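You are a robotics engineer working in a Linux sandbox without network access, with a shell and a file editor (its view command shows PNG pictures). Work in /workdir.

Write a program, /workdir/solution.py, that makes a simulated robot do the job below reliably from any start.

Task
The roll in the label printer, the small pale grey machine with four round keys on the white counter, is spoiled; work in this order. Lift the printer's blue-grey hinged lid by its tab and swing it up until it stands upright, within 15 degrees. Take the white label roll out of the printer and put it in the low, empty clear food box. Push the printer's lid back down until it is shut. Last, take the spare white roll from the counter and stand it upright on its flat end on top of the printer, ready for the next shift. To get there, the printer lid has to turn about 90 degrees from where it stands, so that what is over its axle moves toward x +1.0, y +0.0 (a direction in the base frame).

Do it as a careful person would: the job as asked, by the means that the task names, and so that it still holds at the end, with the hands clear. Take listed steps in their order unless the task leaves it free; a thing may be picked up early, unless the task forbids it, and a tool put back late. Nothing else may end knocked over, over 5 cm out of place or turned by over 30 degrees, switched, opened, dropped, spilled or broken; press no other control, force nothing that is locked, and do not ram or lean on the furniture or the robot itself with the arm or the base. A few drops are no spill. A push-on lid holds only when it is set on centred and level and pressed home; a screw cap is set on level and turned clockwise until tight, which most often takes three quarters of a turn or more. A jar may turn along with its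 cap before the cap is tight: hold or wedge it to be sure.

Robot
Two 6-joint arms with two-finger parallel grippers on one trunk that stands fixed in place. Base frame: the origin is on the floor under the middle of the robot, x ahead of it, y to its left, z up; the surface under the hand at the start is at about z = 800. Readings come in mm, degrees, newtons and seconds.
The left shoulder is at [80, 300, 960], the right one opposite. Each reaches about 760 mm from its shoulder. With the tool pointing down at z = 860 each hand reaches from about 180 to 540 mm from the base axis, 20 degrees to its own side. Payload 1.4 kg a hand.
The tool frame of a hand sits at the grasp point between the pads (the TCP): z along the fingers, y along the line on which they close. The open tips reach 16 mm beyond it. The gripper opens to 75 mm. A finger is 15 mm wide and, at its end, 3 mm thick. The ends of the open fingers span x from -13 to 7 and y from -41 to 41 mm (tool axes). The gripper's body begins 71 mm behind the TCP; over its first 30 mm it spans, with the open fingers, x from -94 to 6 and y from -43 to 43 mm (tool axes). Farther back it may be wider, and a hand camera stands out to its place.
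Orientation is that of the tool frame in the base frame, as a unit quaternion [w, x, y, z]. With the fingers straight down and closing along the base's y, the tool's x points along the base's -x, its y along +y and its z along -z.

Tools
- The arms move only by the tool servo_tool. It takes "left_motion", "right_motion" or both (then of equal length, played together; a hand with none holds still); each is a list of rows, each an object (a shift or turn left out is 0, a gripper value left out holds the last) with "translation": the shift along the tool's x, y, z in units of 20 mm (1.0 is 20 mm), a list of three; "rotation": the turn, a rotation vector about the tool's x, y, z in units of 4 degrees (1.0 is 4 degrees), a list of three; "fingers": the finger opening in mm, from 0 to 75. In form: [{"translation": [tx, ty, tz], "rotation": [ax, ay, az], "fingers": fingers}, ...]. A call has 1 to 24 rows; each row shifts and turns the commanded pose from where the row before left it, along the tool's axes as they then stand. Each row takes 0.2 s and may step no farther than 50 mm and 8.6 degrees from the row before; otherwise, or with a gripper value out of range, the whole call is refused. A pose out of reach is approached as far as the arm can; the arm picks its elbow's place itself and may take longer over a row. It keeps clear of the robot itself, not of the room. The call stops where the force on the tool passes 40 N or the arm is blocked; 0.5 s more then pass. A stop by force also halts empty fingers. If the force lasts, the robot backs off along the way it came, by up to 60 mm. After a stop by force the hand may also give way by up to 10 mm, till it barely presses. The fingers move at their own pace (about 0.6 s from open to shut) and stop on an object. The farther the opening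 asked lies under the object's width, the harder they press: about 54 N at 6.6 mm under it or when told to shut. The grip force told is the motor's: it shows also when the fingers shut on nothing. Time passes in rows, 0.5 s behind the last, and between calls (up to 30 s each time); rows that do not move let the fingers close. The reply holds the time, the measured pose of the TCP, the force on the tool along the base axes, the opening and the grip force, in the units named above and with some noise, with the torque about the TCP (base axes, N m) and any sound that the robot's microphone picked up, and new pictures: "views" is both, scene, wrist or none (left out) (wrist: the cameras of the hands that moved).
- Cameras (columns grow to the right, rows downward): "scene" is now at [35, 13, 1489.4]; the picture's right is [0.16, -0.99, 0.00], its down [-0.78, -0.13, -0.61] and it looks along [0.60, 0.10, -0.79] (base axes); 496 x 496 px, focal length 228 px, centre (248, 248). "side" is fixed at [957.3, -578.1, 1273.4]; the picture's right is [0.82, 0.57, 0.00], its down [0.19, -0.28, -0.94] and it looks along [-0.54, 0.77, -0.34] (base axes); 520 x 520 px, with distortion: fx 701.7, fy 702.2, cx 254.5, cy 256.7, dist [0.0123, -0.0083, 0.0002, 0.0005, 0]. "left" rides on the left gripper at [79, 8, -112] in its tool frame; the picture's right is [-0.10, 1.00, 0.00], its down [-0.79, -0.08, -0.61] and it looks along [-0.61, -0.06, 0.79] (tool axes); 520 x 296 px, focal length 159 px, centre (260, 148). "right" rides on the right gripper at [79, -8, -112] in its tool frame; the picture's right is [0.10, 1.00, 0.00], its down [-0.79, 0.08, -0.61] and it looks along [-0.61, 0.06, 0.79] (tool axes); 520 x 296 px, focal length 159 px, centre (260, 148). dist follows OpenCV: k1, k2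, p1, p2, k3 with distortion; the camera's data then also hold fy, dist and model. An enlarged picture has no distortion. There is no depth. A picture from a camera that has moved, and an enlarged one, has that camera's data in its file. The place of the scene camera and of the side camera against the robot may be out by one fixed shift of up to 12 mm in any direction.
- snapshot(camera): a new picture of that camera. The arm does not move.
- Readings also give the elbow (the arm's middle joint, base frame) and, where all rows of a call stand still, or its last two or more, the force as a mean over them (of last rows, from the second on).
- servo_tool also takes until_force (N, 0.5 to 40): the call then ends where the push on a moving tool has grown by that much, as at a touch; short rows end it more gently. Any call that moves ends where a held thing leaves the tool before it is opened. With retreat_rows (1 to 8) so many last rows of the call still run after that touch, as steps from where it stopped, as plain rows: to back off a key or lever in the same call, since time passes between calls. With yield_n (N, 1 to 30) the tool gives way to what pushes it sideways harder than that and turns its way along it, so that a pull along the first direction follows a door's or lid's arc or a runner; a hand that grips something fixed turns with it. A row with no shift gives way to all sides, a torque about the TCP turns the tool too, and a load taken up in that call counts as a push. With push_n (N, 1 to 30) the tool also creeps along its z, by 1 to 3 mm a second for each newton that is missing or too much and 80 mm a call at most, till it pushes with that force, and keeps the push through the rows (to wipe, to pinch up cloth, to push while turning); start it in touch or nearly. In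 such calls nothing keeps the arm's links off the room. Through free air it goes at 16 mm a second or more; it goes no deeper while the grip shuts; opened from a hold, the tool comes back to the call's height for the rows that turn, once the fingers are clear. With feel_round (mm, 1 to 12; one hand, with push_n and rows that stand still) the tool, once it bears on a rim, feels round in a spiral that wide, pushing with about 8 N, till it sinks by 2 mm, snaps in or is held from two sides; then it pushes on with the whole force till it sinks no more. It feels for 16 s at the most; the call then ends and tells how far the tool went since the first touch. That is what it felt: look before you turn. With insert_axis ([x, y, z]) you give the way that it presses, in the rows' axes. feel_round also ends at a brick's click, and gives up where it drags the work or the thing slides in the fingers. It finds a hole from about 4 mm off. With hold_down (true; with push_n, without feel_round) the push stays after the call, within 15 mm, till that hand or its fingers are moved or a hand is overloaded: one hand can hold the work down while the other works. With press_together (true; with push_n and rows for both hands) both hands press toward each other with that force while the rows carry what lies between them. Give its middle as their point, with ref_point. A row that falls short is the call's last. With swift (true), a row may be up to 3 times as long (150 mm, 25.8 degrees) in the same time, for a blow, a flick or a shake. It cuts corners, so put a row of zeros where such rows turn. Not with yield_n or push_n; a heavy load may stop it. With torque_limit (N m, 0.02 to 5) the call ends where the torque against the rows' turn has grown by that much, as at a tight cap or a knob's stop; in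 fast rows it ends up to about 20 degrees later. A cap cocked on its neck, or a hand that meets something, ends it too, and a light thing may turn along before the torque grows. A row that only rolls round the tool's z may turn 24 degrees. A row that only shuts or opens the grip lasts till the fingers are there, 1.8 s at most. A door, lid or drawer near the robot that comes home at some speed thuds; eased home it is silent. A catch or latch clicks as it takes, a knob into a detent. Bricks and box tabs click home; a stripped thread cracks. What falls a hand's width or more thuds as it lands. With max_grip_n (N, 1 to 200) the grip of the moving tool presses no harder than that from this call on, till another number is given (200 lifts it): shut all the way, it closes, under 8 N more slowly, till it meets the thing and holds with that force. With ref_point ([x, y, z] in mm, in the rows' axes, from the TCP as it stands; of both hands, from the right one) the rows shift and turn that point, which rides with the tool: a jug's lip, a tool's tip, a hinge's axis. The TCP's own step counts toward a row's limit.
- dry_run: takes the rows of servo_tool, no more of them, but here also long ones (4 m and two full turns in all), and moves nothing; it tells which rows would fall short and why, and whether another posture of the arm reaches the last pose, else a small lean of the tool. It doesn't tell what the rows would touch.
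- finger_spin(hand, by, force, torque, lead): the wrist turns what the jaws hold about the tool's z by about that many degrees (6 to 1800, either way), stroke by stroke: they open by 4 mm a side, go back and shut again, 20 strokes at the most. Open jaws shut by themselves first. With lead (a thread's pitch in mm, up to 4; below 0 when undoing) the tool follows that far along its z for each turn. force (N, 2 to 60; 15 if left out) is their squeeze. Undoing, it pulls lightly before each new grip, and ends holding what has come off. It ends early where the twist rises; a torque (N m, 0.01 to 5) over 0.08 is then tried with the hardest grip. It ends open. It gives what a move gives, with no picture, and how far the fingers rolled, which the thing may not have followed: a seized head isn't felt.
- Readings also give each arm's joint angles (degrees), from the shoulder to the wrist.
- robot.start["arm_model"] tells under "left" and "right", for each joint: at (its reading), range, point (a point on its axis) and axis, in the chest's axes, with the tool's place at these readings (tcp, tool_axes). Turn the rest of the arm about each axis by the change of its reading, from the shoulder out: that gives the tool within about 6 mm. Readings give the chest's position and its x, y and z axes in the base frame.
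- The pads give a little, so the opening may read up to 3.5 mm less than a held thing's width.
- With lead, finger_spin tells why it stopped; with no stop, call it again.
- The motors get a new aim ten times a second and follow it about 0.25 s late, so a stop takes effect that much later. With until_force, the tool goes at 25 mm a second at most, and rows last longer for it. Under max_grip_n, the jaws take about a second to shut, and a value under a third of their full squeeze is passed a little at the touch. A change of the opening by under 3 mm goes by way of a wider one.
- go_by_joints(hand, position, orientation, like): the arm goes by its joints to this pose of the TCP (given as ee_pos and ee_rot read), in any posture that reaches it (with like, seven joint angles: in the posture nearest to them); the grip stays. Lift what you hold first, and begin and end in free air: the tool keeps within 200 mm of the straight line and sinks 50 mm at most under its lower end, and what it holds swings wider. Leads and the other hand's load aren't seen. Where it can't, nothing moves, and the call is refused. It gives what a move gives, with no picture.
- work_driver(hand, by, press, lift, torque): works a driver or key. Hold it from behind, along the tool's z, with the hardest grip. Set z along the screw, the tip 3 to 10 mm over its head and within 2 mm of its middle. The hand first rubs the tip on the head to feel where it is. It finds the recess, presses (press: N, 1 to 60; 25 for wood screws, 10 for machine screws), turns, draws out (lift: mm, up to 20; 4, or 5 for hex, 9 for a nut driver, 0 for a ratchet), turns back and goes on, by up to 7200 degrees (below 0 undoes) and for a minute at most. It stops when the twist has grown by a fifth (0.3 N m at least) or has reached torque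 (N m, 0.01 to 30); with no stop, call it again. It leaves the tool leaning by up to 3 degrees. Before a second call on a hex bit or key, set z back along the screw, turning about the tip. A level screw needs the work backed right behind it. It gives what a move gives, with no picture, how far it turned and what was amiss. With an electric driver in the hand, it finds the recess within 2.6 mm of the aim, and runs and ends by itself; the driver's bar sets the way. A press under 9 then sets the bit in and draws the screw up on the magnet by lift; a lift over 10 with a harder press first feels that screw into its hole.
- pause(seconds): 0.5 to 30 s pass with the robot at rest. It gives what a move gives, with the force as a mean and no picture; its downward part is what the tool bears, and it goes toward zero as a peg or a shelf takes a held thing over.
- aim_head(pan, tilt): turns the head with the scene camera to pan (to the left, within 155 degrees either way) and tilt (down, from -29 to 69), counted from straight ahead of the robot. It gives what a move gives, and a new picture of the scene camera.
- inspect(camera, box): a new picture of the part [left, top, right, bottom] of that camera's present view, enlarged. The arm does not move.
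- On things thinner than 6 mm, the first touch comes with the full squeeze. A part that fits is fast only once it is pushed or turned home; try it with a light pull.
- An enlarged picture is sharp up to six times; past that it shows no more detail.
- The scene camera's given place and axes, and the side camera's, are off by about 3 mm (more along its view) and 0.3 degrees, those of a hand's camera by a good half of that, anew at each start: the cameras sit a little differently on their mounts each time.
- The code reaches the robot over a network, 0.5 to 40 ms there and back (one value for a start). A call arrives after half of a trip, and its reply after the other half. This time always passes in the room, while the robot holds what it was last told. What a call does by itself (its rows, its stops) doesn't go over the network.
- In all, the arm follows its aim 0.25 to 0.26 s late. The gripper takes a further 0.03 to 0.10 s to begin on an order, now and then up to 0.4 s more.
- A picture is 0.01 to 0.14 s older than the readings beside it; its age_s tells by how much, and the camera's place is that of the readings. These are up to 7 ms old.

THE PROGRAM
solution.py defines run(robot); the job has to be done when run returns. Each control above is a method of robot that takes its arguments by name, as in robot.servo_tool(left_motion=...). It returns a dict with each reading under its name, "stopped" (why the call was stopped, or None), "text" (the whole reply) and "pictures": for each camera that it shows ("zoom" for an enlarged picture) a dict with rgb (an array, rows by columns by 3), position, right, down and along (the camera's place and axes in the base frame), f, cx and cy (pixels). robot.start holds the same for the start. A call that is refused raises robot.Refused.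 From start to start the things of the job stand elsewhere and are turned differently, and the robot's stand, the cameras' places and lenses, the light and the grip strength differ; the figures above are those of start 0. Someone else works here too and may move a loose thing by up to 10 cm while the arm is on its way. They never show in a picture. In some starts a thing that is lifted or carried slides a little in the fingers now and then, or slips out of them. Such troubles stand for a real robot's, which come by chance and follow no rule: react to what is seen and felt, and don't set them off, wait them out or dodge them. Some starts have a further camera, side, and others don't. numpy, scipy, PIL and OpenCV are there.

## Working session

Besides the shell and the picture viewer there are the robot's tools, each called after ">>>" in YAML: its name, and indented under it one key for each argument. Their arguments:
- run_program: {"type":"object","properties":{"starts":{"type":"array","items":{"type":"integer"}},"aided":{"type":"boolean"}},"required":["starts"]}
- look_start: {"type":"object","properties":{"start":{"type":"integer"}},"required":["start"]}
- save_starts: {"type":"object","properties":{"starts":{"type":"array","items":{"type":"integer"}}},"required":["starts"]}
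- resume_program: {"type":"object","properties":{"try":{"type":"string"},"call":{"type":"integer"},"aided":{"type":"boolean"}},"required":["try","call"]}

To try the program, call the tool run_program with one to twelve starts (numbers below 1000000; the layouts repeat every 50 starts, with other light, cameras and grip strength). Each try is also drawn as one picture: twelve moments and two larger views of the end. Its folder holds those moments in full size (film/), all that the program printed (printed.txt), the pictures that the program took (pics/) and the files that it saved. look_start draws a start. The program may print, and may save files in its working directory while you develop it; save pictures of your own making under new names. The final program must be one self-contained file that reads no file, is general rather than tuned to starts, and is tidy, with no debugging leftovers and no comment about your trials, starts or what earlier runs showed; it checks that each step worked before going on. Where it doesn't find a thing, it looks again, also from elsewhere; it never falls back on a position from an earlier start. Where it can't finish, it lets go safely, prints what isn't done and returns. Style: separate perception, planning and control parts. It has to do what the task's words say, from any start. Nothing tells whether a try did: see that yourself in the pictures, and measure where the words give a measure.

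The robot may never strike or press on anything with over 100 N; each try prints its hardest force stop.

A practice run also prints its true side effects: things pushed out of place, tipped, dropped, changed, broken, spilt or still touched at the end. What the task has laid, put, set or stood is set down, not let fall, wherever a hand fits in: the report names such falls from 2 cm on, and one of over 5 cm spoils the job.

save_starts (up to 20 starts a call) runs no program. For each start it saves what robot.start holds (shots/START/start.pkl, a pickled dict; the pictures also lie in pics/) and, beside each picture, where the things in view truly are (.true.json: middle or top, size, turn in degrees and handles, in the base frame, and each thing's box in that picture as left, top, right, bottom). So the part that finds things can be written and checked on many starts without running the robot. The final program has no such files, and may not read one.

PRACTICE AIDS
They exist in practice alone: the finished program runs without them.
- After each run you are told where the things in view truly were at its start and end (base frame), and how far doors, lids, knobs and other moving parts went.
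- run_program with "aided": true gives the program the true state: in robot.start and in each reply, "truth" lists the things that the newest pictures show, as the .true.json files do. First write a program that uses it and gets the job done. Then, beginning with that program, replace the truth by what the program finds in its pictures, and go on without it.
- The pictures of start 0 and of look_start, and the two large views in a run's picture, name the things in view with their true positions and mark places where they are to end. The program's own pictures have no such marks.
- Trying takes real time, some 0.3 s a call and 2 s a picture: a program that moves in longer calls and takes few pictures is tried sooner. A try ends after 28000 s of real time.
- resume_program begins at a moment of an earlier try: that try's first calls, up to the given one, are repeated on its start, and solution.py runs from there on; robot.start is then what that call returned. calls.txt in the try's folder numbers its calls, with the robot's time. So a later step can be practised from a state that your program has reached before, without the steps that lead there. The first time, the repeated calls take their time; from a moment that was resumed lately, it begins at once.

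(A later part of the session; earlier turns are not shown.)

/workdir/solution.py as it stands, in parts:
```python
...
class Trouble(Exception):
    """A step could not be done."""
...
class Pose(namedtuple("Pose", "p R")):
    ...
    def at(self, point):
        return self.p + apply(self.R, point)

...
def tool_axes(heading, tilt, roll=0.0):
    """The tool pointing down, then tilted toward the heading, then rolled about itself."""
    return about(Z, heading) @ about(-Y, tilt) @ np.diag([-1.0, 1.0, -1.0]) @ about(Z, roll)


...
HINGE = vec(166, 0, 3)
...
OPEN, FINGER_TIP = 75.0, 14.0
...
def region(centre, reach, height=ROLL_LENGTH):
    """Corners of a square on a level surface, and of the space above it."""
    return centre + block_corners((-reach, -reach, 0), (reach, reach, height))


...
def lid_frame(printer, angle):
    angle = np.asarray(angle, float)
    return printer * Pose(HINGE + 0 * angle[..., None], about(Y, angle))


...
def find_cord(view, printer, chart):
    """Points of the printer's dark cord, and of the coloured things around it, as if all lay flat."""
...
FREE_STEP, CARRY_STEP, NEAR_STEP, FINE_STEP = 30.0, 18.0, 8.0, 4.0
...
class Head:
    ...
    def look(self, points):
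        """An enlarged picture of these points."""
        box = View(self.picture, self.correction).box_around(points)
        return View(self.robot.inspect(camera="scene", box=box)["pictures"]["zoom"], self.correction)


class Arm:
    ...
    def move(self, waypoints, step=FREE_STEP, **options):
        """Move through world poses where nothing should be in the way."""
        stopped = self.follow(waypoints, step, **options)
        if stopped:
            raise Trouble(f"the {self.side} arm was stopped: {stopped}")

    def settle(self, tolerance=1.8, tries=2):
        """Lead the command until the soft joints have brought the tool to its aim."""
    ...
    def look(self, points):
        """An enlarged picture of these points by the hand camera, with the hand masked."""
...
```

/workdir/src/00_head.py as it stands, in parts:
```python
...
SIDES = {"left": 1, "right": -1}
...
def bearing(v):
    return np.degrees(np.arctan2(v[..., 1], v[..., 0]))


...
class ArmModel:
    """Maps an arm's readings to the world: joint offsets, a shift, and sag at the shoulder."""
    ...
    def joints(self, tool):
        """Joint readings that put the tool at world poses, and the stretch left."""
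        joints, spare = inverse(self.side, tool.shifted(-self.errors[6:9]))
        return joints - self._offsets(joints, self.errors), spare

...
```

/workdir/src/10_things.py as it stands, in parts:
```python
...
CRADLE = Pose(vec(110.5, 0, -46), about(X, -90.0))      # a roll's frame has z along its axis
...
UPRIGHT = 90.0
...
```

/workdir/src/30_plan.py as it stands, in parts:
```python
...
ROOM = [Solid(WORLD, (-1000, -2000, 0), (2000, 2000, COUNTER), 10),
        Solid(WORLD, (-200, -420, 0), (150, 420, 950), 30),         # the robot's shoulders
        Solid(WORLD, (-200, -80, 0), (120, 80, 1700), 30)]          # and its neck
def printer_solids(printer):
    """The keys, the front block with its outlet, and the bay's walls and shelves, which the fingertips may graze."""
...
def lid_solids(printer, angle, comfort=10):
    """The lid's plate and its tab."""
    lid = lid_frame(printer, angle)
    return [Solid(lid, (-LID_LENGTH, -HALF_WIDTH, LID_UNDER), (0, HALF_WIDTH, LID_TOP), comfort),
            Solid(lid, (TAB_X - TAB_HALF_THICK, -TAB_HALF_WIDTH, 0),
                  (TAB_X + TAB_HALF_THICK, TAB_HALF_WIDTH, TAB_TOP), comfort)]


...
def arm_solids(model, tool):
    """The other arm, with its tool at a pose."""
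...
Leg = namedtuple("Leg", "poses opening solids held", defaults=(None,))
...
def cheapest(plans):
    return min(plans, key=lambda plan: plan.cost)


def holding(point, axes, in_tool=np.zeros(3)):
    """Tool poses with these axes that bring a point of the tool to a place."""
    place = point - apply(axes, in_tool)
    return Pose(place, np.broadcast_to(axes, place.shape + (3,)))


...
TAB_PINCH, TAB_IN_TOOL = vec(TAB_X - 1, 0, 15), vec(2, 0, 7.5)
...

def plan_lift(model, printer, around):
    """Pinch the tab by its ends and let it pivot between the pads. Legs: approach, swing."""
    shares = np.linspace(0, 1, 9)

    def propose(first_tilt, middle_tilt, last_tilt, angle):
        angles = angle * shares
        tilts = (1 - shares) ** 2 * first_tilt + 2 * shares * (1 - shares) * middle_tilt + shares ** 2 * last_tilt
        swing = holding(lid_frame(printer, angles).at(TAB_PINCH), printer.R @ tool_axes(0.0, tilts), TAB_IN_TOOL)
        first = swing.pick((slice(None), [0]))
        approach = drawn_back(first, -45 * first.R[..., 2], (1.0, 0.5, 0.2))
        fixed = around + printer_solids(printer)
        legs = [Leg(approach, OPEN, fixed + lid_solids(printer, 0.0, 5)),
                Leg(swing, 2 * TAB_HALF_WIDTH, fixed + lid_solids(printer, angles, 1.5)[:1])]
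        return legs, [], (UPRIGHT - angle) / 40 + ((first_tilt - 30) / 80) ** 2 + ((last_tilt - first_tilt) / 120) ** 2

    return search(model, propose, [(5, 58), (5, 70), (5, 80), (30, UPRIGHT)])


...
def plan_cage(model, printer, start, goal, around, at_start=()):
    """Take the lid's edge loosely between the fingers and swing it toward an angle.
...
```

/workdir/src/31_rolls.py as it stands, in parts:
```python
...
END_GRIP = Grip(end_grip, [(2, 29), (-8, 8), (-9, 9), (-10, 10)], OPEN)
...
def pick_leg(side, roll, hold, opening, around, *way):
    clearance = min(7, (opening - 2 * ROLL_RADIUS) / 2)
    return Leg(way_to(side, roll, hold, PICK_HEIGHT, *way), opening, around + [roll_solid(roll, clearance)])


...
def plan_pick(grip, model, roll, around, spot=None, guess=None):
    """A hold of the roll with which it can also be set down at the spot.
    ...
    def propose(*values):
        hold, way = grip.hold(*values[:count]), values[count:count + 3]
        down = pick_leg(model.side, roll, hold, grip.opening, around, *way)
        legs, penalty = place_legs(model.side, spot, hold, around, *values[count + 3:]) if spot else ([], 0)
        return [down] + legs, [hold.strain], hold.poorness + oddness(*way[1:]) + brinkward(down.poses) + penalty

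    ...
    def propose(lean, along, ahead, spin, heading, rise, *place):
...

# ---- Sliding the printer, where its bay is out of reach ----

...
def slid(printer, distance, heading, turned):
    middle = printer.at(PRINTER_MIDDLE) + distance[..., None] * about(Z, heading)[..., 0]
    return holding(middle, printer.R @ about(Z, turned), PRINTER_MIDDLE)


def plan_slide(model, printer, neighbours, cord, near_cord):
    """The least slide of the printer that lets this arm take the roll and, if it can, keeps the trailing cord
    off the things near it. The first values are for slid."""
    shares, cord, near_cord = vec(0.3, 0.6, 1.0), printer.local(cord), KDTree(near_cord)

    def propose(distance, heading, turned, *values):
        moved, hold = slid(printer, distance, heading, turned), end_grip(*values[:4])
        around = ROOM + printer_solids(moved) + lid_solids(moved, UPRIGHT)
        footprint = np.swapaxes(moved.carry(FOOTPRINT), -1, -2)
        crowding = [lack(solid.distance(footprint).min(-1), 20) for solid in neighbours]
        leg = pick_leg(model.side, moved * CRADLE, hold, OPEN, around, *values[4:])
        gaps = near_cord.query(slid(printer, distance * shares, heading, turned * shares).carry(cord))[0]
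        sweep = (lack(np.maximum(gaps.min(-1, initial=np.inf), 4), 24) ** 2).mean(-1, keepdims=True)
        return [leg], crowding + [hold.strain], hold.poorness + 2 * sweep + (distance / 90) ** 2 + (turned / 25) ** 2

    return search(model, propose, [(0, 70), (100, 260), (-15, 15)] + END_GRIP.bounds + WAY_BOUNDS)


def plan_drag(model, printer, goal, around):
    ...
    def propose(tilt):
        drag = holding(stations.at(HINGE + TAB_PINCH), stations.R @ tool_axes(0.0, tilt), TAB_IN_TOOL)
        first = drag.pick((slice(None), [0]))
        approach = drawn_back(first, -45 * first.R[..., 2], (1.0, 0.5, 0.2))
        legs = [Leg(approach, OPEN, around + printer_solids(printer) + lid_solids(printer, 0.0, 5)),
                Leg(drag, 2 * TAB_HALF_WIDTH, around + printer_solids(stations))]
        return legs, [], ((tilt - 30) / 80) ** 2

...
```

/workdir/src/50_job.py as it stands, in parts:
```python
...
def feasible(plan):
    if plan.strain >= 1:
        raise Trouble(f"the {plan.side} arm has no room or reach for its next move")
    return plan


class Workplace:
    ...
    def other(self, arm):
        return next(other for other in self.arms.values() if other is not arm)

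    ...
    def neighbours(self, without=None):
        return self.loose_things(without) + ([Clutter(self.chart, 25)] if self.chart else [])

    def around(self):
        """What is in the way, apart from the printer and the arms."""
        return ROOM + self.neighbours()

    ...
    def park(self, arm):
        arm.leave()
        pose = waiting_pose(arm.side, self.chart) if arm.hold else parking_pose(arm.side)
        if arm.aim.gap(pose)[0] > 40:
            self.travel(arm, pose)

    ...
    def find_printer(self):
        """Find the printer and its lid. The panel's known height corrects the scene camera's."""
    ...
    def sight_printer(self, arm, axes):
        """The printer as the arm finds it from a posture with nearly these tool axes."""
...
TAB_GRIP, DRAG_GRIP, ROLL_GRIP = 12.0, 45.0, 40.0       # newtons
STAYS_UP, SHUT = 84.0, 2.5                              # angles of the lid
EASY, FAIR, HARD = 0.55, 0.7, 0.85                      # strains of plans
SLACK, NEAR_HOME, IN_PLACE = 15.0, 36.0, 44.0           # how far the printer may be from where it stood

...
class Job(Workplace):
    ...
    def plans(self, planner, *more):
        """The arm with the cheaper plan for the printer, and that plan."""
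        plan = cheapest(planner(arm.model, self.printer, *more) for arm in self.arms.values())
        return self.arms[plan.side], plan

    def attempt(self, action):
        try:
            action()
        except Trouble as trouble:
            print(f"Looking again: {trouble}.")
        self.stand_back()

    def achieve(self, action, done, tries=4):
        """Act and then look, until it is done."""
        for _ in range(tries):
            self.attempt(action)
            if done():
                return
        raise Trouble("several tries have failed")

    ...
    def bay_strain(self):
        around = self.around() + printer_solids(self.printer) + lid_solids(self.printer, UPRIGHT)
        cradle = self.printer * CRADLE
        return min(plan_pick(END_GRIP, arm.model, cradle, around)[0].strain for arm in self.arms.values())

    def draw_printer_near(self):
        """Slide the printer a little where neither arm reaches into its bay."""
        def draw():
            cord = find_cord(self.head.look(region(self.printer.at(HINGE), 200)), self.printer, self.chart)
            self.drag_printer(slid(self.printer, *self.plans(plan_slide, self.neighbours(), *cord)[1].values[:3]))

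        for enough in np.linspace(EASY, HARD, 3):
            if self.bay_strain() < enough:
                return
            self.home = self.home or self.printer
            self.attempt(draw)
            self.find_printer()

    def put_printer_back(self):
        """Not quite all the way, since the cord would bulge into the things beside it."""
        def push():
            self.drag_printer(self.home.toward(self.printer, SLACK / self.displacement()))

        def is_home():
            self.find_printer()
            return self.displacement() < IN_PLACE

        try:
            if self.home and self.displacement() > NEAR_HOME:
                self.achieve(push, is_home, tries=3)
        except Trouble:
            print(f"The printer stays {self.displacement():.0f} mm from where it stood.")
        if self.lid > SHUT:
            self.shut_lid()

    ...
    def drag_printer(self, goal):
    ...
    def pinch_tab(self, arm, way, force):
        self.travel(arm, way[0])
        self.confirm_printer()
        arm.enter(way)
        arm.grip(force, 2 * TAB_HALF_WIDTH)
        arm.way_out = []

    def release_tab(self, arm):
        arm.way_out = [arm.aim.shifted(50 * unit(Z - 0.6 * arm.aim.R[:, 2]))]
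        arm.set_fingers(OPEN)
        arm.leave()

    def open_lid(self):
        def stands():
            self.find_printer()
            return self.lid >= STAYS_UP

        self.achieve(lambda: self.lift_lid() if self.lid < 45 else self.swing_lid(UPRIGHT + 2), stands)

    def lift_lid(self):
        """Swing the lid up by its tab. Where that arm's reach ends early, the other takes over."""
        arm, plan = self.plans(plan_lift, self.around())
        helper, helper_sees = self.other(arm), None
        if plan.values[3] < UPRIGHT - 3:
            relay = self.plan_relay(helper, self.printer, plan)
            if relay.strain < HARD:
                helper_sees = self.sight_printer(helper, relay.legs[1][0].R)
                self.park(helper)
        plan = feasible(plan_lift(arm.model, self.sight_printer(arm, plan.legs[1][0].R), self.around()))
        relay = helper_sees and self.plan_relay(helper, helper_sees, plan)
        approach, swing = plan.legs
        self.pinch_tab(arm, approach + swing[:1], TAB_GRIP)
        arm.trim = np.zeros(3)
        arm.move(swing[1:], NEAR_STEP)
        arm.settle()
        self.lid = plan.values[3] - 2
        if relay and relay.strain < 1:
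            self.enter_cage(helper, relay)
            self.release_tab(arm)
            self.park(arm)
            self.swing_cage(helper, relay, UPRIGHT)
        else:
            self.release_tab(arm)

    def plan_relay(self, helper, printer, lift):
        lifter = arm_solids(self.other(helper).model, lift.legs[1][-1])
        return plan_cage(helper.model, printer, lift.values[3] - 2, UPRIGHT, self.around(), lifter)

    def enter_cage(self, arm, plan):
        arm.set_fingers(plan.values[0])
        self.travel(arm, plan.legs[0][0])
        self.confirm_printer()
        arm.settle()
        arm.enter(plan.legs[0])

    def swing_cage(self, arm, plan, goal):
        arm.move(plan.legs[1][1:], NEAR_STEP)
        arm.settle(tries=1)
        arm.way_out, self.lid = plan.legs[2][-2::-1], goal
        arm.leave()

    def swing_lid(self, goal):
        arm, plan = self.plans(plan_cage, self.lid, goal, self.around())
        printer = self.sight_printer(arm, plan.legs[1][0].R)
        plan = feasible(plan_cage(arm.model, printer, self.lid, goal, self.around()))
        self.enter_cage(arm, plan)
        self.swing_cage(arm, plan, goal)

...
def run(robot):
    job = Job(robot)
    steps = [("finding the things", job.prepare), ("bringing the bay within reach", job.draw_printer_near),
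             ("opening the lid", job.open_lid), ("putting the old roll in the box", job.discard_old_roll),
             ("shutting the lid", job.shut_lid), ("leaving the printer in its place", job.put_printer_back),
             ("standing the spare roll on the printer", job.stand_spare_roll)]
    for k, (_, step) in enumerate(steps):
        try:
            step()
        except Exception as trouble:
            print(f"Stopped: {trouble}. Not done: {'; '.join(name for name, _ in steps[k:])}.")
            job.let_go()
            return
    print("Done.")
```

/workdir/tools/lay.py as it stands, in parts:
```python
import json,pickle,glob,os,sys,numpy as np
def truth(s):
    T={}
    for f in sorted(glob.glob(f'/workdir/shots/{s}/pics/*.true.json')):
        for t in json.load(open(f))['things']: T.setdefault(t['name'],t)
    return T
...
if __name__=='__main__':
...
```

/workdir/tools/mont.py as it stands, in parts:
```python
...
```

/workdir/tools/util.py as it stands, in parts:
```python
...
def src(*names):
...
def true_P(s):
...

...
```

View /workdir/runs/031_start1077/film.png

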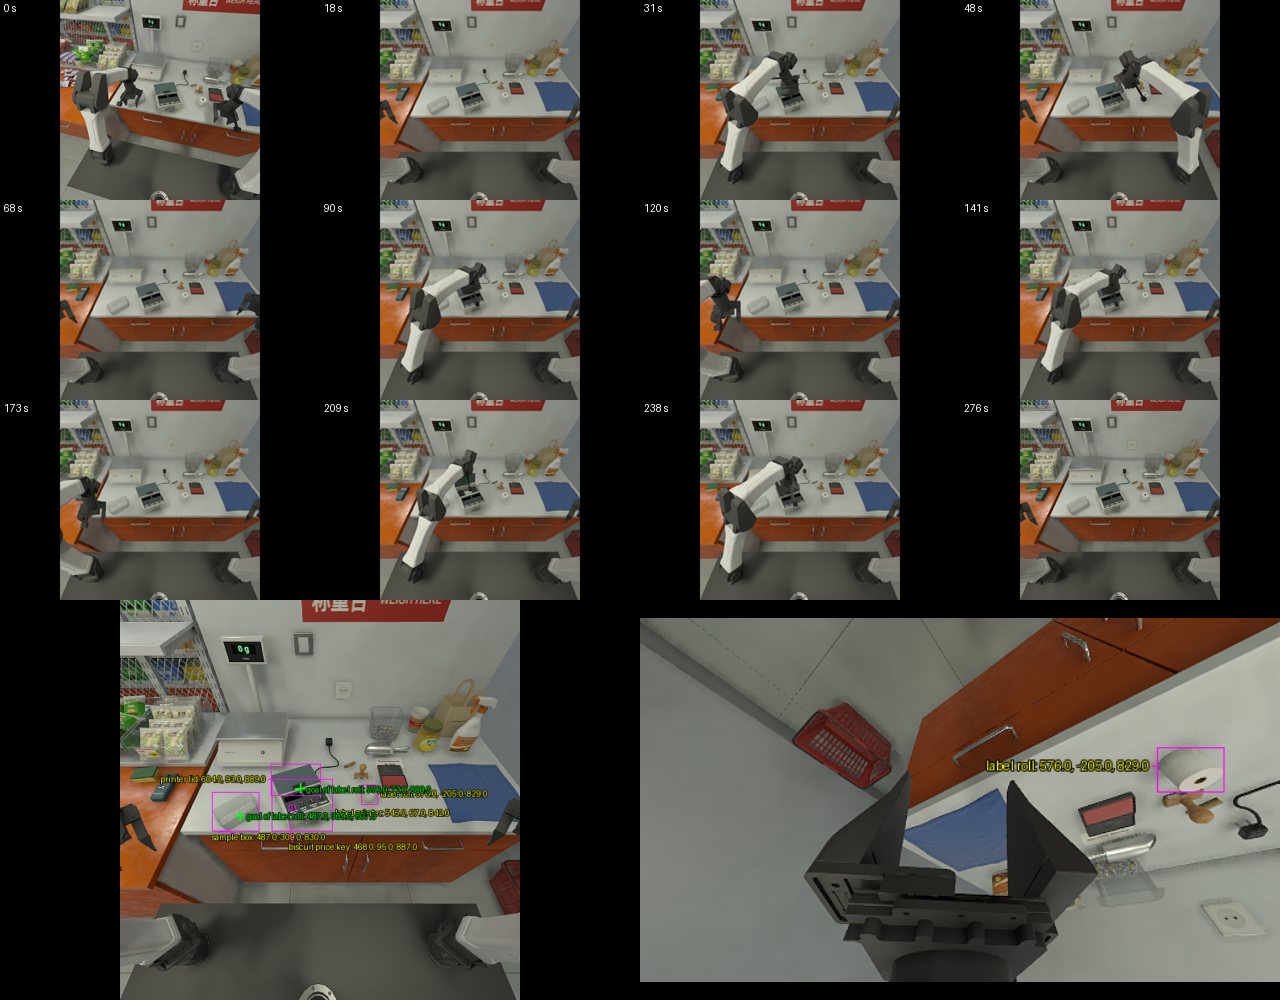

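```bash
cd /workdir; cat dev/trace.py; cat > tools/t_lift.py <<'EOF'
exec(open('/workdir/tools/util.py').read()); src()
for s in eval(sys.argv[1]):
    P=true_P(s); ms={k:ArmModel(k) for k in SIDES}
    pl={k:plan_lift(ms[k],P,ROOM) for k in SIDES}; p=cheapest(pl.values())
    o='left' if p.side=='right' else 'right'; txt=''
    if p.values[3]<87:
        r=plan_cage(ms[o],P,p.values[3]-2,UPRIGHT,ROOM,arm_solids(ms[p.side],p.legs[1][-1])); txt=f'relay {r.strain:.2f} to {r.values[1]:.0f}'
    bay=min(plan_pick(END_GRIP,ms[k],P*CRADLE,ROOM+printer_solids(P)+lid_solids(P,90.))[0].strain for k in SIDES)
    print(s,P.p[:2],round(float(bearing(P.R[:,0]))),p.side,p.values,round(p.strain,2),txt,f'bay {bay:.2f}',flush=True)
EOF
export OMP_NUM_THREADS=1; python3 tools/t_lift.py "range(0,25)" > /tmp/o1 & python3 tools/t_lift.py "range(25,50)" > /tmp/o2; wait; cat /tmp/o1 /tmp/o2
```

```text
# ---------------- development trace ----------------
import pickle, time, functools, traceback
np.set_printoptions(precision=1, suppress=True, linewidth=200)
LOG = open('log.txt', 'w'); DEPTH = [0]; STATE = dict(n=0, t=0.0, truth={}, pic=0, last=None, job=None)
def log(*a): print(f"{STATE['n']:3d} " + ' ' * DEPTH[0], *a, file=LOG, flush=True)
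def brief(x):
    if isinstance(x, Arm): return x.side
    if isinstance(x, ArmModel): return x.side
    if isinstance(x, Pose): return f"P{x.p}/{bearing(x.R[:,0]):.1f}" if x.p.ndim == 1 else 'poses'
    if isinstance(x, Plan): return f"plan({x.side} strain {x.strain:.2f} cost {x.cost:.2f} {x.values})"
    if isinstance(x, Fit): return f"fit({brief(x.pose)} {x.support:.2f})"
    if isinstance(x, Match): return f"m({x.pose.p} ax{np.round(x.pose.R[:,2],2).tolist()} h{bearing(x.pose.R[:,0]):.0f} {x.score:.2f})"
    if isinstance(x, Pick): return ''
    if isinstance(x, Hold): return f"hold({x.roll.p})"
    if isinstance(x, (list, tuple)) and len(x) and isinstance(x[0], (Match, Plan, float)): return ' '.join(brief(v) for v in (sorted(x, key=lambda m: -m.score) if isinstance(x[0], Match) else x)[:3])
    if isinstance(x, np.ndarray) and x.ndim == 2: return f'{len(x)}pts'
    if isinstance(x, Pick): return ''
    if isinstance(x, float): return f"{x:.2f}"
    if isinstance(x, (str, bool, int, np.bool_)): return str(x)
    return ''
class Spy:
    def __init__(s, robot): s.robot = robot; s.Refused = robot.Refused; s.start = robot.start; s.note(robot.start); STATE['spy'] = s
    def note(s, r):
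        STATE['t'] = r.get('time_s', STATE['t']); STATE['last'] = r
        seen = {}
        for t in r.get('truth') or []: seen.setdefault(t['name'], []).append(t)
        for name in ('printer lid', 'label printer', 'sample box', 'label roll', 'rubber stamp'):
            if name in seen:
                d = [(t['centre'], t.get('now', t.get('yaw')), t.get('tilt', '')) for t in seen[name]]
                old = STATE['truth'].get(name, [])
                def same(a, b): return np.abs(np.subtract(a[0], b[0])).max() < 1.5 and abs(a[1] - b[1]) < 1.5 or name == 'label roll' and np.abs(np.subtract(a[0], b[0])).max() < 1.5
                new = [x for x in d if not any(same(x, o) for o in old)]
                if new and (name != 'label roll' or not STATE.get('inner')): log('      TRUE', name, str(new).replace('.0', '')); STATE['truth'][name] = (d + old)[:2] if name == 'label roll' else d
    def __getattr__(s, name):
        f = getattr(s.robot, name)
        def call(**k):
            r = f(**k); STATE['n'] += 1; s.note(r)
            extra = [l for l in r['text'].split('\n') if 'heard' in l.lower() or 'out of reach' in l]
            if r.get('stopped') or extra: log('      !!', r.get('stopped'), extra)
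            return r
        return call
def traced(f, name, after=False, quiet=None):
    @functools.wraps(f)
    def g(*a, **k):
        t = time.process_time(); args = ' '.join(filter(None, (brief(x) for x in a)))
        if not after: log(name, args); DEPTH[0] += 1
        try: r = f(*a, **k)
        except Trouble as e:
            if not getattr(e, 'told', 0): log('TROUBLE in', name, e); e.told = 1
            raise
        finally:
            if not after: DEPTH[0] -= 1
        if after and not (quiet and quiet(r)): log(name, args, '->', brief(r), f'[{time.process_time()-t:.1f}s]' if time.process_time()-t > 3 else '')
        elif not after and brief(r): log('->', brief(r))
        return r
    return g
for _n in list(globals()):
    if _n.startswith('plan_') or _n in ('fit_panel', 'find_box', 'find_rolls', 'lid_angle', 'fit_roll', 'fit_held_roll', 'fit_box', 'find_roll_in_bay'):
        globals()[_n] = traced(globals()[_n], _n, True, (lambda r: r.cost < 0.6) if _n in ('plan_transit', 'plan_look') else None)
for _c in (Workplace, Job):
    for _n, _f in list(vars(_c).items()):
        if callable(_f) and not _n.startswith('_') and _n not in ('other', 'around', 'things', 'obstacles', 'plans', 'attempt', 'travel', 'view_from', 'park', 'achieve', 'search', 'plan_relay', 'calibrate', 'sight_printer', 'nearest_first', 'neighbours', 'look_for', 'may_be', 'in_the_open', 'loose_things', 'free', 'fit_printer', 'free_spot', 'find_again', 'sight_roll', 'sight_box', 'way_down', 'planners_for', 'see_box', 'displacement', 'look_past_roll'):
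            setattr(_c, _n, traced(_f, _n))
def _state(f, name):
    def g(a, *x, **k):
        STATE['inner'] = 1
        try: return f(a, *x, **k)
        finally: STATE['inner'] = 0; STATE['spy'].note(STATE['last']); log('  .', name, a.side[0], 'at', a.pose().p, 'miss', a.pose().p - a.aim.p, 'trim', a.trim, 'F', np.round(a.value('wrist_force')), 'w', a.width())
    return g
for _n in ('enter', 'grip', 'haul'): setattr(Arm, _n, _state(getattr(Arm, _n), _n))
def _keep(f):
    def g(s, *a, **k):
        v = f(s, *a, **k)
        d = dict(rgb=v.rgb.astype(np.uint8), p=v.camera.p, R=v.camera.R, f=v.focal, c=v.centre, hidden=v.hidden, truth=STATE['last'].get('truth'))
        j = STATE['job']
        if j.printer: d['P'] = tuple(j.printer)
        if j.box: d['box'] = tuple(j.box)
        if isinstance(s, Arm):
            d['tool'] = tuple(s.pose())
            if s.hold: d['held'] = tuple(s.hold.roll)
        pickle.dump(d, open(f"v{STATE['n']:03d}.pkl", 'wb'))
        return v
    return g
Arm.look = _keep(Arm.look); Head.look = _keep(Head.look)
FR = []
def _send(f):
    def g(a, commands, *x, **k):
        before = a.command; r = f(a, commands, *x, **k)
        FR.append((STATE['n'], a.side, inverse(a.side, stack([before] + list(commands)))[0], inverse(a.side, a.reading())[0], r, bool(a.hold), a.opening, a.value('wrist_force')))
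        return r
    return g
Arm._send = _send(Arm._send)
_init = Workplace.__init__
def _i(s, robot): _init(s, robot); STATE['job'] = s
Workplace.__init__ = _i
_run = run
def run(robot):
    t = time.time()
    try: _run(Spy(robot))
    except Exception: log(traceback.format_exc()); raise
    pickle.dump(FR, open('friction.pkl', 'wb'))
    log('END robot time', STATE['t'], 'real', round(time.time() - t), 'cpu', round(time.process_time()))
0 [485.  70.] 0 left [36.3 59.7 55.8 84.2] 0.15 relay 0.03 to 99 bay 0.06
1 [563.8  39.1] -76 left [50.6 70.  72.5 67.2] 0.13 relay 0.04 to 100 bay 0.97
2 [450.2 -53.9] 23 right [38.4 49.3 52.6 87.1] 0.13  bay 0.03
3 [439.   -5.9] 1 right [36.7 60.4 55.2 85.3] 0.18 relay 0.00 to 96 bay 0.05
4 [435.  20.] 0 left [37.7 47.3 53.1 87.1] 0.16  bay 0.00
5 [462.1 -19.3] 18 right [38.4 52.3 57.4 83. ] 0.17 relay 0.00 to 98 bay 0.00
6 [544.2  18. ] -30 left [41.6 67.3 68.9 70.6] 0.12 relay 0.01 to 98 bay 1.80
7 [439.5 -71.7] 73 right [36.5 33.5 48.  90. ] 0.02  bay 0.08
8 [418.2   5.8] 7 left [37.9 49.2 51.9 88.6] 0.18  bay 0.00
9 [384.2  56.3] 3 left [33.  53.7 40.  90. ] 0.0  bay 0.00
10 [ 493. -131.] 9 right [37.1 40.2 53.1 86.5] 0.13 relay 0.02 to 96 bay 0.08
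11 [485.  20.] 0 left [40.4 47.7 60.3 80. ] 0.17 relay 0.07 to 99 bay 0.06
12 [368. -23.] -9 right [32.9 31.2 40.3 90. ] 0.0  bay 0.00
13 [591.1  47.2] -22 left [48.2 57.5 73.9 65. ] 0.09 relay 0.00 to 99 bay 2.50
14 [489.    1.1] 1 left [39.8 70.  62.6 76.9] 0.12 relay 0.00 to 98 bay 0.24
15 [523.1   1.8] -2 left [42.  57.7 67.8 72.3] 0.16 relay 0.00 to 96 bay 0.95
16 [383.9 -23.8] -14 right [33.9 66.8 42.6 90. ] 0.0  bay 0.05
17 [538.4 -46.4] -4 right [40.3 67.9 66.  74. ] 0.15 relay 0.06 to 98 bay 0.62
18 [446.9  28.4] -6 left [38.5 53.7 54.  85.6] 0.13 relay 0.00 to 98 bay 0.07
19 [494.5   6. ] -51 left [41.1 56.6 62.8 76.8] 0.12 relay 0.01 to 100 bay 0.37
20 [388.  -14.3] -11 right [34.7 55.1 45.2 90. ] 0.0  bay 0.00
21 [450.6  20.5] 5 left [37.9 70.  55.  85. ] 0.15 relay 0.08 to 96 bay 0.02
22 [497.4  92.1] 28 left [37.9 62.5 55.8 84.5] 0.17 relay 1.10 to 91 bay 0.02
23 [475.8  13.5] -29 left [39.2 46.6 59.5 80.2] 0.13 relay 0.04 to 99 bay 0.08
24 [438.2  12.4] 56 right [38.2 61.1 57.2 82.6] 0.14 relay 0.04 to 97 bay 0.02
25 [475.2  22.7] -3 left [38.4 69.2 58.6 81.7] 0.16 relay 0.00 to 97 bay 0.10
26 [469.1  63.3] -18 left [37.8 46.6 54.6 85.8] 0.17 relay 0.00 to 101 bay 0.00
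27 [505.2  51.1] 23 left [39.5 52.7 60.9 79.6] 0.18 relay 0.62 to 91 bay 0.31
28 [492.2 111.1] 23 left [37.9 53.9 53.4 86.5] 0.14 relay 0.64 to 94 bay 0.11
29 [449.3 155.2] -50 left [34.7 47.5 43.2 90. ] 0.0  bay 0.07
30 [473.  -27.5] 21 right [39.  66.2 57.9 81.8] 0.13 relay 0.04 to 96 bay 0.08
31 [494.7  25.6] -36 left [40.7 58.3 61.3 79.1] 0.17 relay 0.00 to 103 bay 0.02
32 [542.5  19.3] 73 right [50.3 62.5 73.9 66.4] 0.17 relay 0.00 to 95 bay 2.08
33 [545.3 -32.5] -17 right [46.  60.8 69.6 71. ] 0.18 relay 0.72 to 99 bay 0.70
34 [401.2 -53.2] 38 right [35.  47.6 45.7 90. ] 0.0  bay 0.01
35 [383.3  -4.7] -13 right [34.6 65.8 45.5 90. ] 0.0  bay 0.00
36 [ 455.5 -200.7] 73 right [31.7 41.7 37.2 90. ] 0.0  bay 0.05
37 [452.2  49.3] 3 left [36.9 52.2 52.7 87.3] 0.15  bay 0.07
38 [432.3  43.5] -17 left [38.3 66.1 51.1 89.5] 0.18  bay 0.06
39 [446.9  25.8] 14 left [38.1 61.9 53.7 86.2] 0.15 relay 0.07 to 99 bay 0.07
40 [435. -30.] 0 right [36.1 61.3 52.3 88.6] 0.2  bay 0.01
41 [453.6 -32.9] -8 right [38.9 51.6 54.1 85.5] 0.13 relay 0.10 to 93 bay 0.07
42 [448.4  19.9] -28 left [38.6 55.9 55.5 84.5] 0.15 relay 0.04 to 102 bay 0.07
43 [474.7 -33. ] 15 right [38.3 56.2 57.8 82.6] 0.17 relay 0.10 to 95 bay 0.01
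44 [450.1 -17.4] -53 left [37.3 47.6 59.3 80.7] 0.15 relay 0.00 to 100 bay 0.05
45 [498.9  63.2] -14 left [39.5 56.4 58.7 81.6] 0.17 relay 0.05 to 98 bay 0.09
46 [370.2  45.3] 3 left [32.1 70.  38.7 90. ] 0.01  bay 0.05
47 [558.2  16.7] -3 left [46.7 60.5 72.  68.4] 0.17 relay 0.10 to 95 bay 2.49
48 [389.3  75.7] 13 left [32.6 43.3 37.3 90. ] 0.0  bay 0.02
49 [464.   97.3] -75 left [35.7 66.6 49.4 90. ] 0.12  bay 0.06
```

```bash
cd /workdir; python3 - <<'EOF'
p='src/30_plan.py'; s=open(p).read()
s=s.replace('''def plan_lift(model, printer, around):
    """Pinch the tab by its ends and let it pivot between the pads. Legs: approach, swing."""''','''def plan_lift(model, printer, around, urge=1.0):
    """Pinch the tab by its ends and let it pivot between the pads. The greater the urge to get the lid upright,
    the farther the arm stretches. Legs: approach, swing."""''')
s=s.replace('''        return legs, [], (UPRIGHT - angle) / 40 + ((first_tilt - 30) / 80) ** 2 + ((last_tilt - first_tilt) / 120) ** 2
''','''        odd = ((first_tilt - 30) / 80) ** 2 + ((last_tilt - first_tilt) / 120) ** 2
        return legs, [], urge * (UPRIGHT - angle) / 40 + odd
''')
open(p,'w').write(s)
EOF
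cat > tools/t_lift2.py <<'EOF'
exec(open('/workdir/tools/util.py').read()); src()
for s in eval(sys.argv[1]):
    P=true_P(s); ms={k:ArmModel(k) for k in SIDES}
    pl={k:plan_lift(ms[k],P,ROOM) for k in SIDES}; p=cheapest(pl.values())
    o='left' if p.side=='right' else 'right'
    print(s,p.side,p.values,round(p.strain,2))
    for u in (4,8,16):
        q=plan_lift(ms[p.side],P,ROOM,u); print('   urge',u,q.values,round(q.strain,2),ms[p.side].joints(q.legs[1][-1]))
    for nm,l in (('lifter',arm_solids(ms[p.side],p.legs[1][-1])),('free',())):
        r=plan_cage(ms[o],P,p.values[3]-2,UPRIGHT,ROOM,l); print('   relay',nm,round(r.strain,2),r.values,flush=True)
EOF
export OMP_NUM_THREADS=1; python3 tools/t_lift2.py "(22,27)" > /tmp/o1 & python3 tools/t_lift2.py "(28,33)" > /tmp/o2; wait; cat /tmp/o1 /tmp/o2; grep -h "printer lid" runs/0{1,2}*/log.txt 2>/dev/null | head -0; ls -d runs/*start*27 runs/*start*77 runs/*start*22 runs/*start*72 runs/*start*28 runs/*start*78 2>/dev/null
```

```text
22 left [37.9 62.5 55.8 84.5] 0.17
   urge 4 [36.6 56.  56.1 88.8] 0.4 (array([ 20.1,  49.9,  41.2,  43.5, 128.2,  31.9]), np.float64(14.714708958164977))
   urge 8 [35.7 60.9 55.6 89.3] 0.39 (array([ 19.9,  50.9,  39. ,  45.1, 127.8,  32.1]), np.float64(12.437219218580651))
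   urge 16 [38.2 51.8 55.5 90. ] 0.5 (array([ 19.8,  51.5,  37.9,  45.7, 127.6,  32. ]), np.float64(11.405814036104744))
   relay lifter 1.1 [ 45.2  91.   56.9 -76.7 -11.2  77.2  91.  -70.4  64.9  76.4 -79.7]
   relay free 1.12 [ 36.8  95.7  59.5 -35.5 -11.1  44.8  87.5 -38.6  44.8  74.4 -38.4]
27 left [39.5 52.7 60.9 79.6] 0.18
   urge 4 [42.7 65.9 61.5 83.4] 0.39 (array([ 26. ,  51.6,  41.7,  35.7, 131.5,  28.8]), np.float64(15.23800990282166))
   urge 8 [37.1 70.  60.6 84.5] 0.43 (array([ 25.7,  53.4,  37.8,  38.6, 130.9,  29.1]), np.float64(11.33191700166725))
   urge 16 [42.8 54.  60.1 86.8] 0.77 (array([ 25.2,  55.9,  32.9,  41.5, 130.3,  29.2]), np.float64(7.153032726344463))
   relay lifter 0.62 [ 43.4  91.   66.7 -65.9  -5.1  67.8  85.2  -1.5  62.5  85.8   0.2]
   relay free 0.6 [ 44.3  93.4  87.1 -68.   -4.4  60.   70.7 -35.1  63.9  83.2 -21.3]
28 left [37.9 53.9 53.4 86.5] 0.14
   urge 4 [38.5 58.4 54.2 90. ] 0.36 (array([ 18.2,  48.5,  43.2,  41.5, 122.3,  27.2]), np.float64(16.989874818367298))
   urge 8 [37.  56.4 54.1 90. ] 0.36 (array([ 18.2,  48.6,  43. ,  41.7, 122.3,  27.2]), np.float64(16.70655461287845))
   urge 16 [38.7 52.7 54.1 90. ] 0.36 (array([ 18.2,  48.6,  43. ,  41.8, 122.3,  27.2]), np.float64(16.68251908670635))
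   relay lifter 0.64 [ 42.   94.   93.1 -67.4  -7.6  66.1  84.8  -9.9  64.3  95.2 -11.7]
   relay free 0.79 [ 47.2  91.4  84.6 -67.3  -8.1  50.2  81.6 -41.1  65.5  83.8 -44.9]
33 right [46.  60.8 69.6 71. ] 0.18
   urge 4 [48.4 63.5 70.1 74.9] 0.39 (array([ 28.5,  56.3,  41. ,  19.4, 132.1,  19.1]), np.float64(14.53732282976432))
   urge 8 [46.3 62.9 69.4 75.6] 0.42 (array([ 28.3,  57.6,  37.9,  22. , 131.7,  19.6]), np.float64(11.421450562446694))
   urge 16 [49.  58.4 75.9 90. ] 1.47 (array([ 27.2,  59.6,  40.5,   8.7, 132.5,  13.3]), np.float64(13.955996906797395))
   relay lifter 0.72 [ 48.7  98.9  73.2  66.6  -8.7 -70.5  88.1  18.4 -55.3  99.7  -7.2]
   relay free 0.88 [ 37.8  93.8  91.2  74.7  -8.9 -49.9  71.3  40.5 -60.   91.4  24.6]
runs/014_start22
runs/021_start127
runs/021_start128
runs/022_start228
runs/023_start222
runs/024_start222
runs/026_start1022
runs/026_start1027
runs/026_start1028
runs/031_start1072
runs/031_start1077
```

```bash
cd /workdir; python3 - <<'EOF'
p='src/30_plan.py'; s=open(p).read()
s=s.replace('''def plan_lift(model, printer, around, urge=1.0):''','''def pinching(printer, angle, tilt):
    """The tool's pose on the tab, which pivots between the pads."""
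    return holding(lid_frame(printer, angle).at(TAB_PINCH), printer.R @ tool_axes(0.0, tilt), TAB_IN_TOOL)


def plan_lift(model, printer, around, urge=1.0):''')
s=s.replace('''    """Pinch the tab by its ends and let it pivot between the pads. The greater the urge to get the lid upright,
    the farther the arm stretches. Legs: approach, swing."""''','''    """Pinch the tab by its ends. The greater the urge to get the lid upright, the farther the arm stretches.
    Legs: approach, swing. The last value is the angle reached."""''')
s=s.replace('''        swing = holding(lid_frame(printer, angles).at(TAB_PINCH), printer.R @ tool_axes(0.0, tilts), TAB_IN_TOOL)
''','''        swing = pinching(printer, angles, tilts)
''')
open(p,'w').write(s)

p='src/31_rolls.py'; s=open(p).read()
s=s.replace('''# ---- Sliding the printer, where its bay is out of reach ----''','''# ---- Sliding the printer, where it stands too far away ----''')
s=s.replace('''def plan_slide(model, printer, neighbours, cord, near_cord):
    """The least slide of the printer that lets this arm take the roll and, if it can, keeps the trailing cord
    off the things near it. The first values are for slid."""''','''def plan_slide(model, printer, lift, neighbours, cord, near_cord):
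    """The least slide of the printer that lets this arm lift the lid to an angle and take the roll and, if it can,
    keeps the trailing cord off the things near it. The first values are for slid."""''')
s=s.replace('''    def propose(distance, heading, turned, *values):''','''    def propose(distance, heading, turned, tilt, *values):''')
s=s.replace('''        leg = pick_leg(model.side, moved * CRADLE, hold, OPEN, around, *values[4:])
''','''        legs = [pick_leg(model.side, moved * CRADLE, hold, OPEN, around, *values[4:]),
                Leg(pinching(moved, lift, tilt), OPEN, [])]
''')
s=s.replace('''        return [leg], crowding + [hold.strain], hold.poorness + 2 * sweep''','''        return legs, crowding + [hold.strain], hold.poorness + 2 * sweep''')
s=s.replace('''[(0, 70), (100, 260), (-15, 15)] + END_GRIP''','''[(0, 70), (100, 260), (-15, 15), (40, 75)] + END_GRIP''')
s=s.replace('''        drag = holding(stations.at(HINGE + TAB_PINCH), stations.R @ tool_axes(0.0, tilt), TAB_IN_TOOL)
''','''        drag = pinching(stations, 0.0, tilt)
''')
open(p,'w').write(s)

p='src/50_job.py'; s=open(p).read()
old=s[s.index('    def draw_printer_near(self):'):s.index('    def put_printer_back(self):')]
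new='''    def draw_printer(self, lift):
        """Slide the printer a little, until an arm reaches into its bay and can lift the lid to an angle."""
        def draw():
            cord = find_cord(self.head.look(region(self.printer.at(HINGE), 200)), self.printer, self.chart)
            plan = self.plans(plan_slide, lift, self.neighbours(), *cord)[1]
            self.drag_printer(slid(self.printer, *plan.values[:3]))

        self.home = self.home or self.printer
        self.attempt(draw)
        self.find_printer()

    def bring_bay_within_reach(self):
        for enough in np.linspace(EASY, HARD, 3):
            if self.bay_strain() < enough:
                return
            self.draw_printer(HALF_OPEN)

'''
s=s.replace(old,new)
s=s.replace('''STAYS_UP, SHUT = 84.0, 2.5                              # angles of the lid''','''STAYS_UP, HALF_OPEN, SHUT = 84.0, 45.0, 2.5             # angles of the lid''')
old=s[s.index('    def open_lid(self):'):s.index('    def plan_relay(self')]
new='''    def open_lid(self):
        """Where the lid doesn't come to stand, the printer is drawn nearer."""
        def lift():
            return self.lift_lid() if self.lid < HALF_OPEN else self.swing_lid(UPRIGHT + 2)

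        def stands():
            self.find_printer()
            return self.lid >= STAYS_UP

        try:
            self.achieve(lift, stands, tries=2)
        except Trouble:
            if self.lid <= SHUT:
                self.draw_printer(UPRIGHT)
            self.achieve(lift, stands)

    def lift_lid(self):
        """Swing the lid up by its tab. Where that arm's reach ends early, the other takes over if it can."""
        arm, plan = self.plans(plan_lift, self.around())
        helper, helper_sees = self.other(arm), None
        if plan.values[-1] < UPRIGHT - 3:
            relay = self.plan_relay(helper, self.printer, plan)
            if relay.strain < HARD:
                helper_sees = self.sight_printer(helper, relay.legs[1][0].R)
                self.park(helper)
        printer = self.sight_printer(arm, plan.legs[1][0].R)
        plan = plan_lift(arm.model, printer, self.around())
        relay = helper_sees and self.plan_relay(helper, helper_sees, plan)
        if not relay or relay.strain >= 1:
            plan, relay = plan_lift(arm.model, printer, self.around(), ALONE_URGE), None
            if plan.values[-1] < STAYS_UP:
                raise Trouble("the upright lid is out of reach")
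        approach, swing = feasible(plan).legs
        self.pinch_tab(arm, approach + swing[:1], TAB_GRIP)
        arm.trim = np.zeros(3)
        arm.move(swing[1:], NEAR_STEP)
        arm.settle()
        self.lid = plan.values[-1] - 2
        if relay:
            self.enter_cage(helper, relay)
            self.release_tab(arm)
            self.park(arm)
            self.swing_cage(helper, relay, UPRIGHT)
        else:
            self.release_tab(arm)

'''
s=s.replace(old,new)
s=s.replace("lift.values[3] - 2","lift.values[-1] - 2")
s=s.replace('''SLACK, NEAR_HOME, IN_PLACE =''','''ALONE_URGE = 10.0                                       # for an arm that has to bring the lid upright alone
SLACK, NEAR_HOME, IN_PLACE =''')
s=s.replace('job.draw_printer_near','job.bring_bay_within_reach')
open(p,'w').write(s)
EOF
./b.sh; awk 'length>120' solution.py; cat tools/margins.py; cat tools/t_slide.py
```

```text
import sys,re,glob
for d in sorted(sum((glob.glob(f'/workdir/runs/{r}_start*') for r in sys.argv[1:]),[])):
    L=open(d+'/log.txt').read().split('\n')
    def vals(pat,last=r'([\d.-]+)\) '):
        out=[]
        for l in L:
            if re.search(pat,l):
                m=re.search(last,l.split('->')[-1]+' ')
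                if m: out.append(float(m.group(1)))
        return out
    f=lambda v:' '.join(f'{x:.2f}'.lstrip('0') for x in v)
    tr=[l.strip()[:90] for l in L if 'TROUBLE' in l or '!!' in l and 'heard' not in l.lower()]
    st=[(float(m.group(2)),m.group(1)) for l in L for m in [re.search(r'plan_(\w+).*strain ([\d.]+)',l)] if m and m.group(1) in('transit','look','place','press')]
    F=[max(abs(float(x)) for x in m.group(1).split()) for l in L for m in [re.search(r'F \[(.*?)\]',l)] if m]
    print(d[-12:],'panel',f([min(vals('fit_panel'))]),'hbox',f(vals('fit_box')),'roll',f(vals('fit_roll ')),'held',f(vals('fit_held')),'strain',max(st),'F',max(F),tr)
exec(open('/workdir/tools/util.py').read()); src()
import time
part=int(sys.argv[1])
for run in sys.argv[2:][part::2]:
    name=run; run='runs/'+run.replace('_','_start'); s=int(run.split('start')[1])%50
    v=View(load(f'{run}/pics/007_zoom')); P0=true_P(s)
    v8=View(load(f'{run}/pics/008_zoom')); P=levelled(fit_panel(v8,P0,(8,8,6,.3,.3,4)).pose)
    rise=(885-P.p[2])*Z; P=P.shifted(rise); v.camera=v.camera.shifted(rise)
    cord,things=find_cord(v,P,namedtuple('C','edge')(truth(s)['ink pad']['centre'][0]-272))
    b=truth(s)['sample box']; box=standing(*b['centre'][:2],800,b['yaw']).shifted(P.p-P0.p)
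    nb=box_solids(box); t=time.time()
    ps=[plan_slide(ArmModel(x),P,nb,cord,things) for x in SIDES]
    def gaps(p):
        d,h,tu=p.values[:3]; sh=vec(0,.3,.65,1.1)
        return KDTree(things).query(slid(P,d*sh,np.array(h),tu*sh).carry(P.local(cord)))[0].min(-1,initial=np.inf).round()
    print(s,name,len(cord),len(things),' | '.join(f'{p.side} {p.values[:3].round()} s{p.strain:.2f} c{p.cost:.2f} {gaps(p)}' for p in ps),round(time.time()-t),flush=True)
```

```bash
cd /workdir && ls && ls tools dev src && wc -l src/*.py && cat tools/t_slide.py
```

```text
__pycache__
b.sh
dev
pics
runs
shots
solution.py
src
start0
tools
view
dev:
base.py
drop.py
e1.py
e2.py
e3.py
e4.py
e5.py
e6.py
e7.py
e8.py
kin.py
solution_026.py
solution_027.py
solution_029.py
solution_030.py
trace.py
vis.py
xlib.py

src:
00_head.py
10_things.py
20_see.py
21_shapes.py
30_plan.py
31_rolls.py
40_ctl.py
50_job.py

tools:
bites.py
boxset.py
core.py
kinds.py
lay.py
lg.sh
margins.py
mock.py
mont.py
par.sh
r_box.py
show.py
show2.py
showp.py
summ.py
surveys.py
t_bay.py
t_box.py
t_box2.py
t_cord.py
t_dis.py
t_hbox.py
t_held.py
t_lift.py
t_lift2.py
t_match.py
t_panel.py
t_settle.py
t_slide.py
t_tangle.py
t_tumble.py
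t_wedge.py
t_wedge2.py
util.py
   254 src/00_head.py
   109 src/10_things.py
   209 src/20_see.py
   327 src/21_shapes.py
   306 src/30_plan.py
   192 src/31_rolls.py
   162 src/40_ctl.py
   649 src/50_job.py
  2208 total
exec(open('/workdir/tools/util.py').read()); src()
import time
part=int(sys.argv[1])
for run in sys.argv[2:][part::2]:
    name=run; run='runs/'+run.replace('_','_start'); s=int(run.split('start')[1])%50
    v=View(load(f'{run}/pics/007_zoom')); P0=true_P(s)
    v8=View(load(f'{run}/pics/008_zoom')); P=levelled(fit_panel(v8,P0,(8,8,6,.3,.3,4)).pose)
    rise=(885-P.p[2])*Z; P=P.shifted(rise); v.camera=v.camera.shifted(rise)
    cord,things=find_cord(v,P,namedtuple('C','edge')(truth(s)['ink pad']['centre'][0]-272))
    b=truth(s)['sample box']; box=standing(*b['centre'][:2],800,b['yaw']).shifted(P.p-P0.p)
    nb=box_solids(box); t=time.time()
    ps=[plan_slide(ArmModel(x),P,nb,cord,things) for x in SIDES]
    def gaps(p):
        d,h,tu=p.values[:3]; sh=vec(0,.3,.65,1.1)
        return KDTree(things).query(slid(P,d*sh,np.array(h),tu*sh).carry(P.local(cord)))[0].min(-1,initial=np.inf).round()
    print(s,name,len(cord),len(things),' | '.join(f'{p.side} {p.values[:3].round()} s{p.strain:.2f} c{p.cost:.2f} {gaps(p)}' for p in ps),round(time.time()-t),flush=True)
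```

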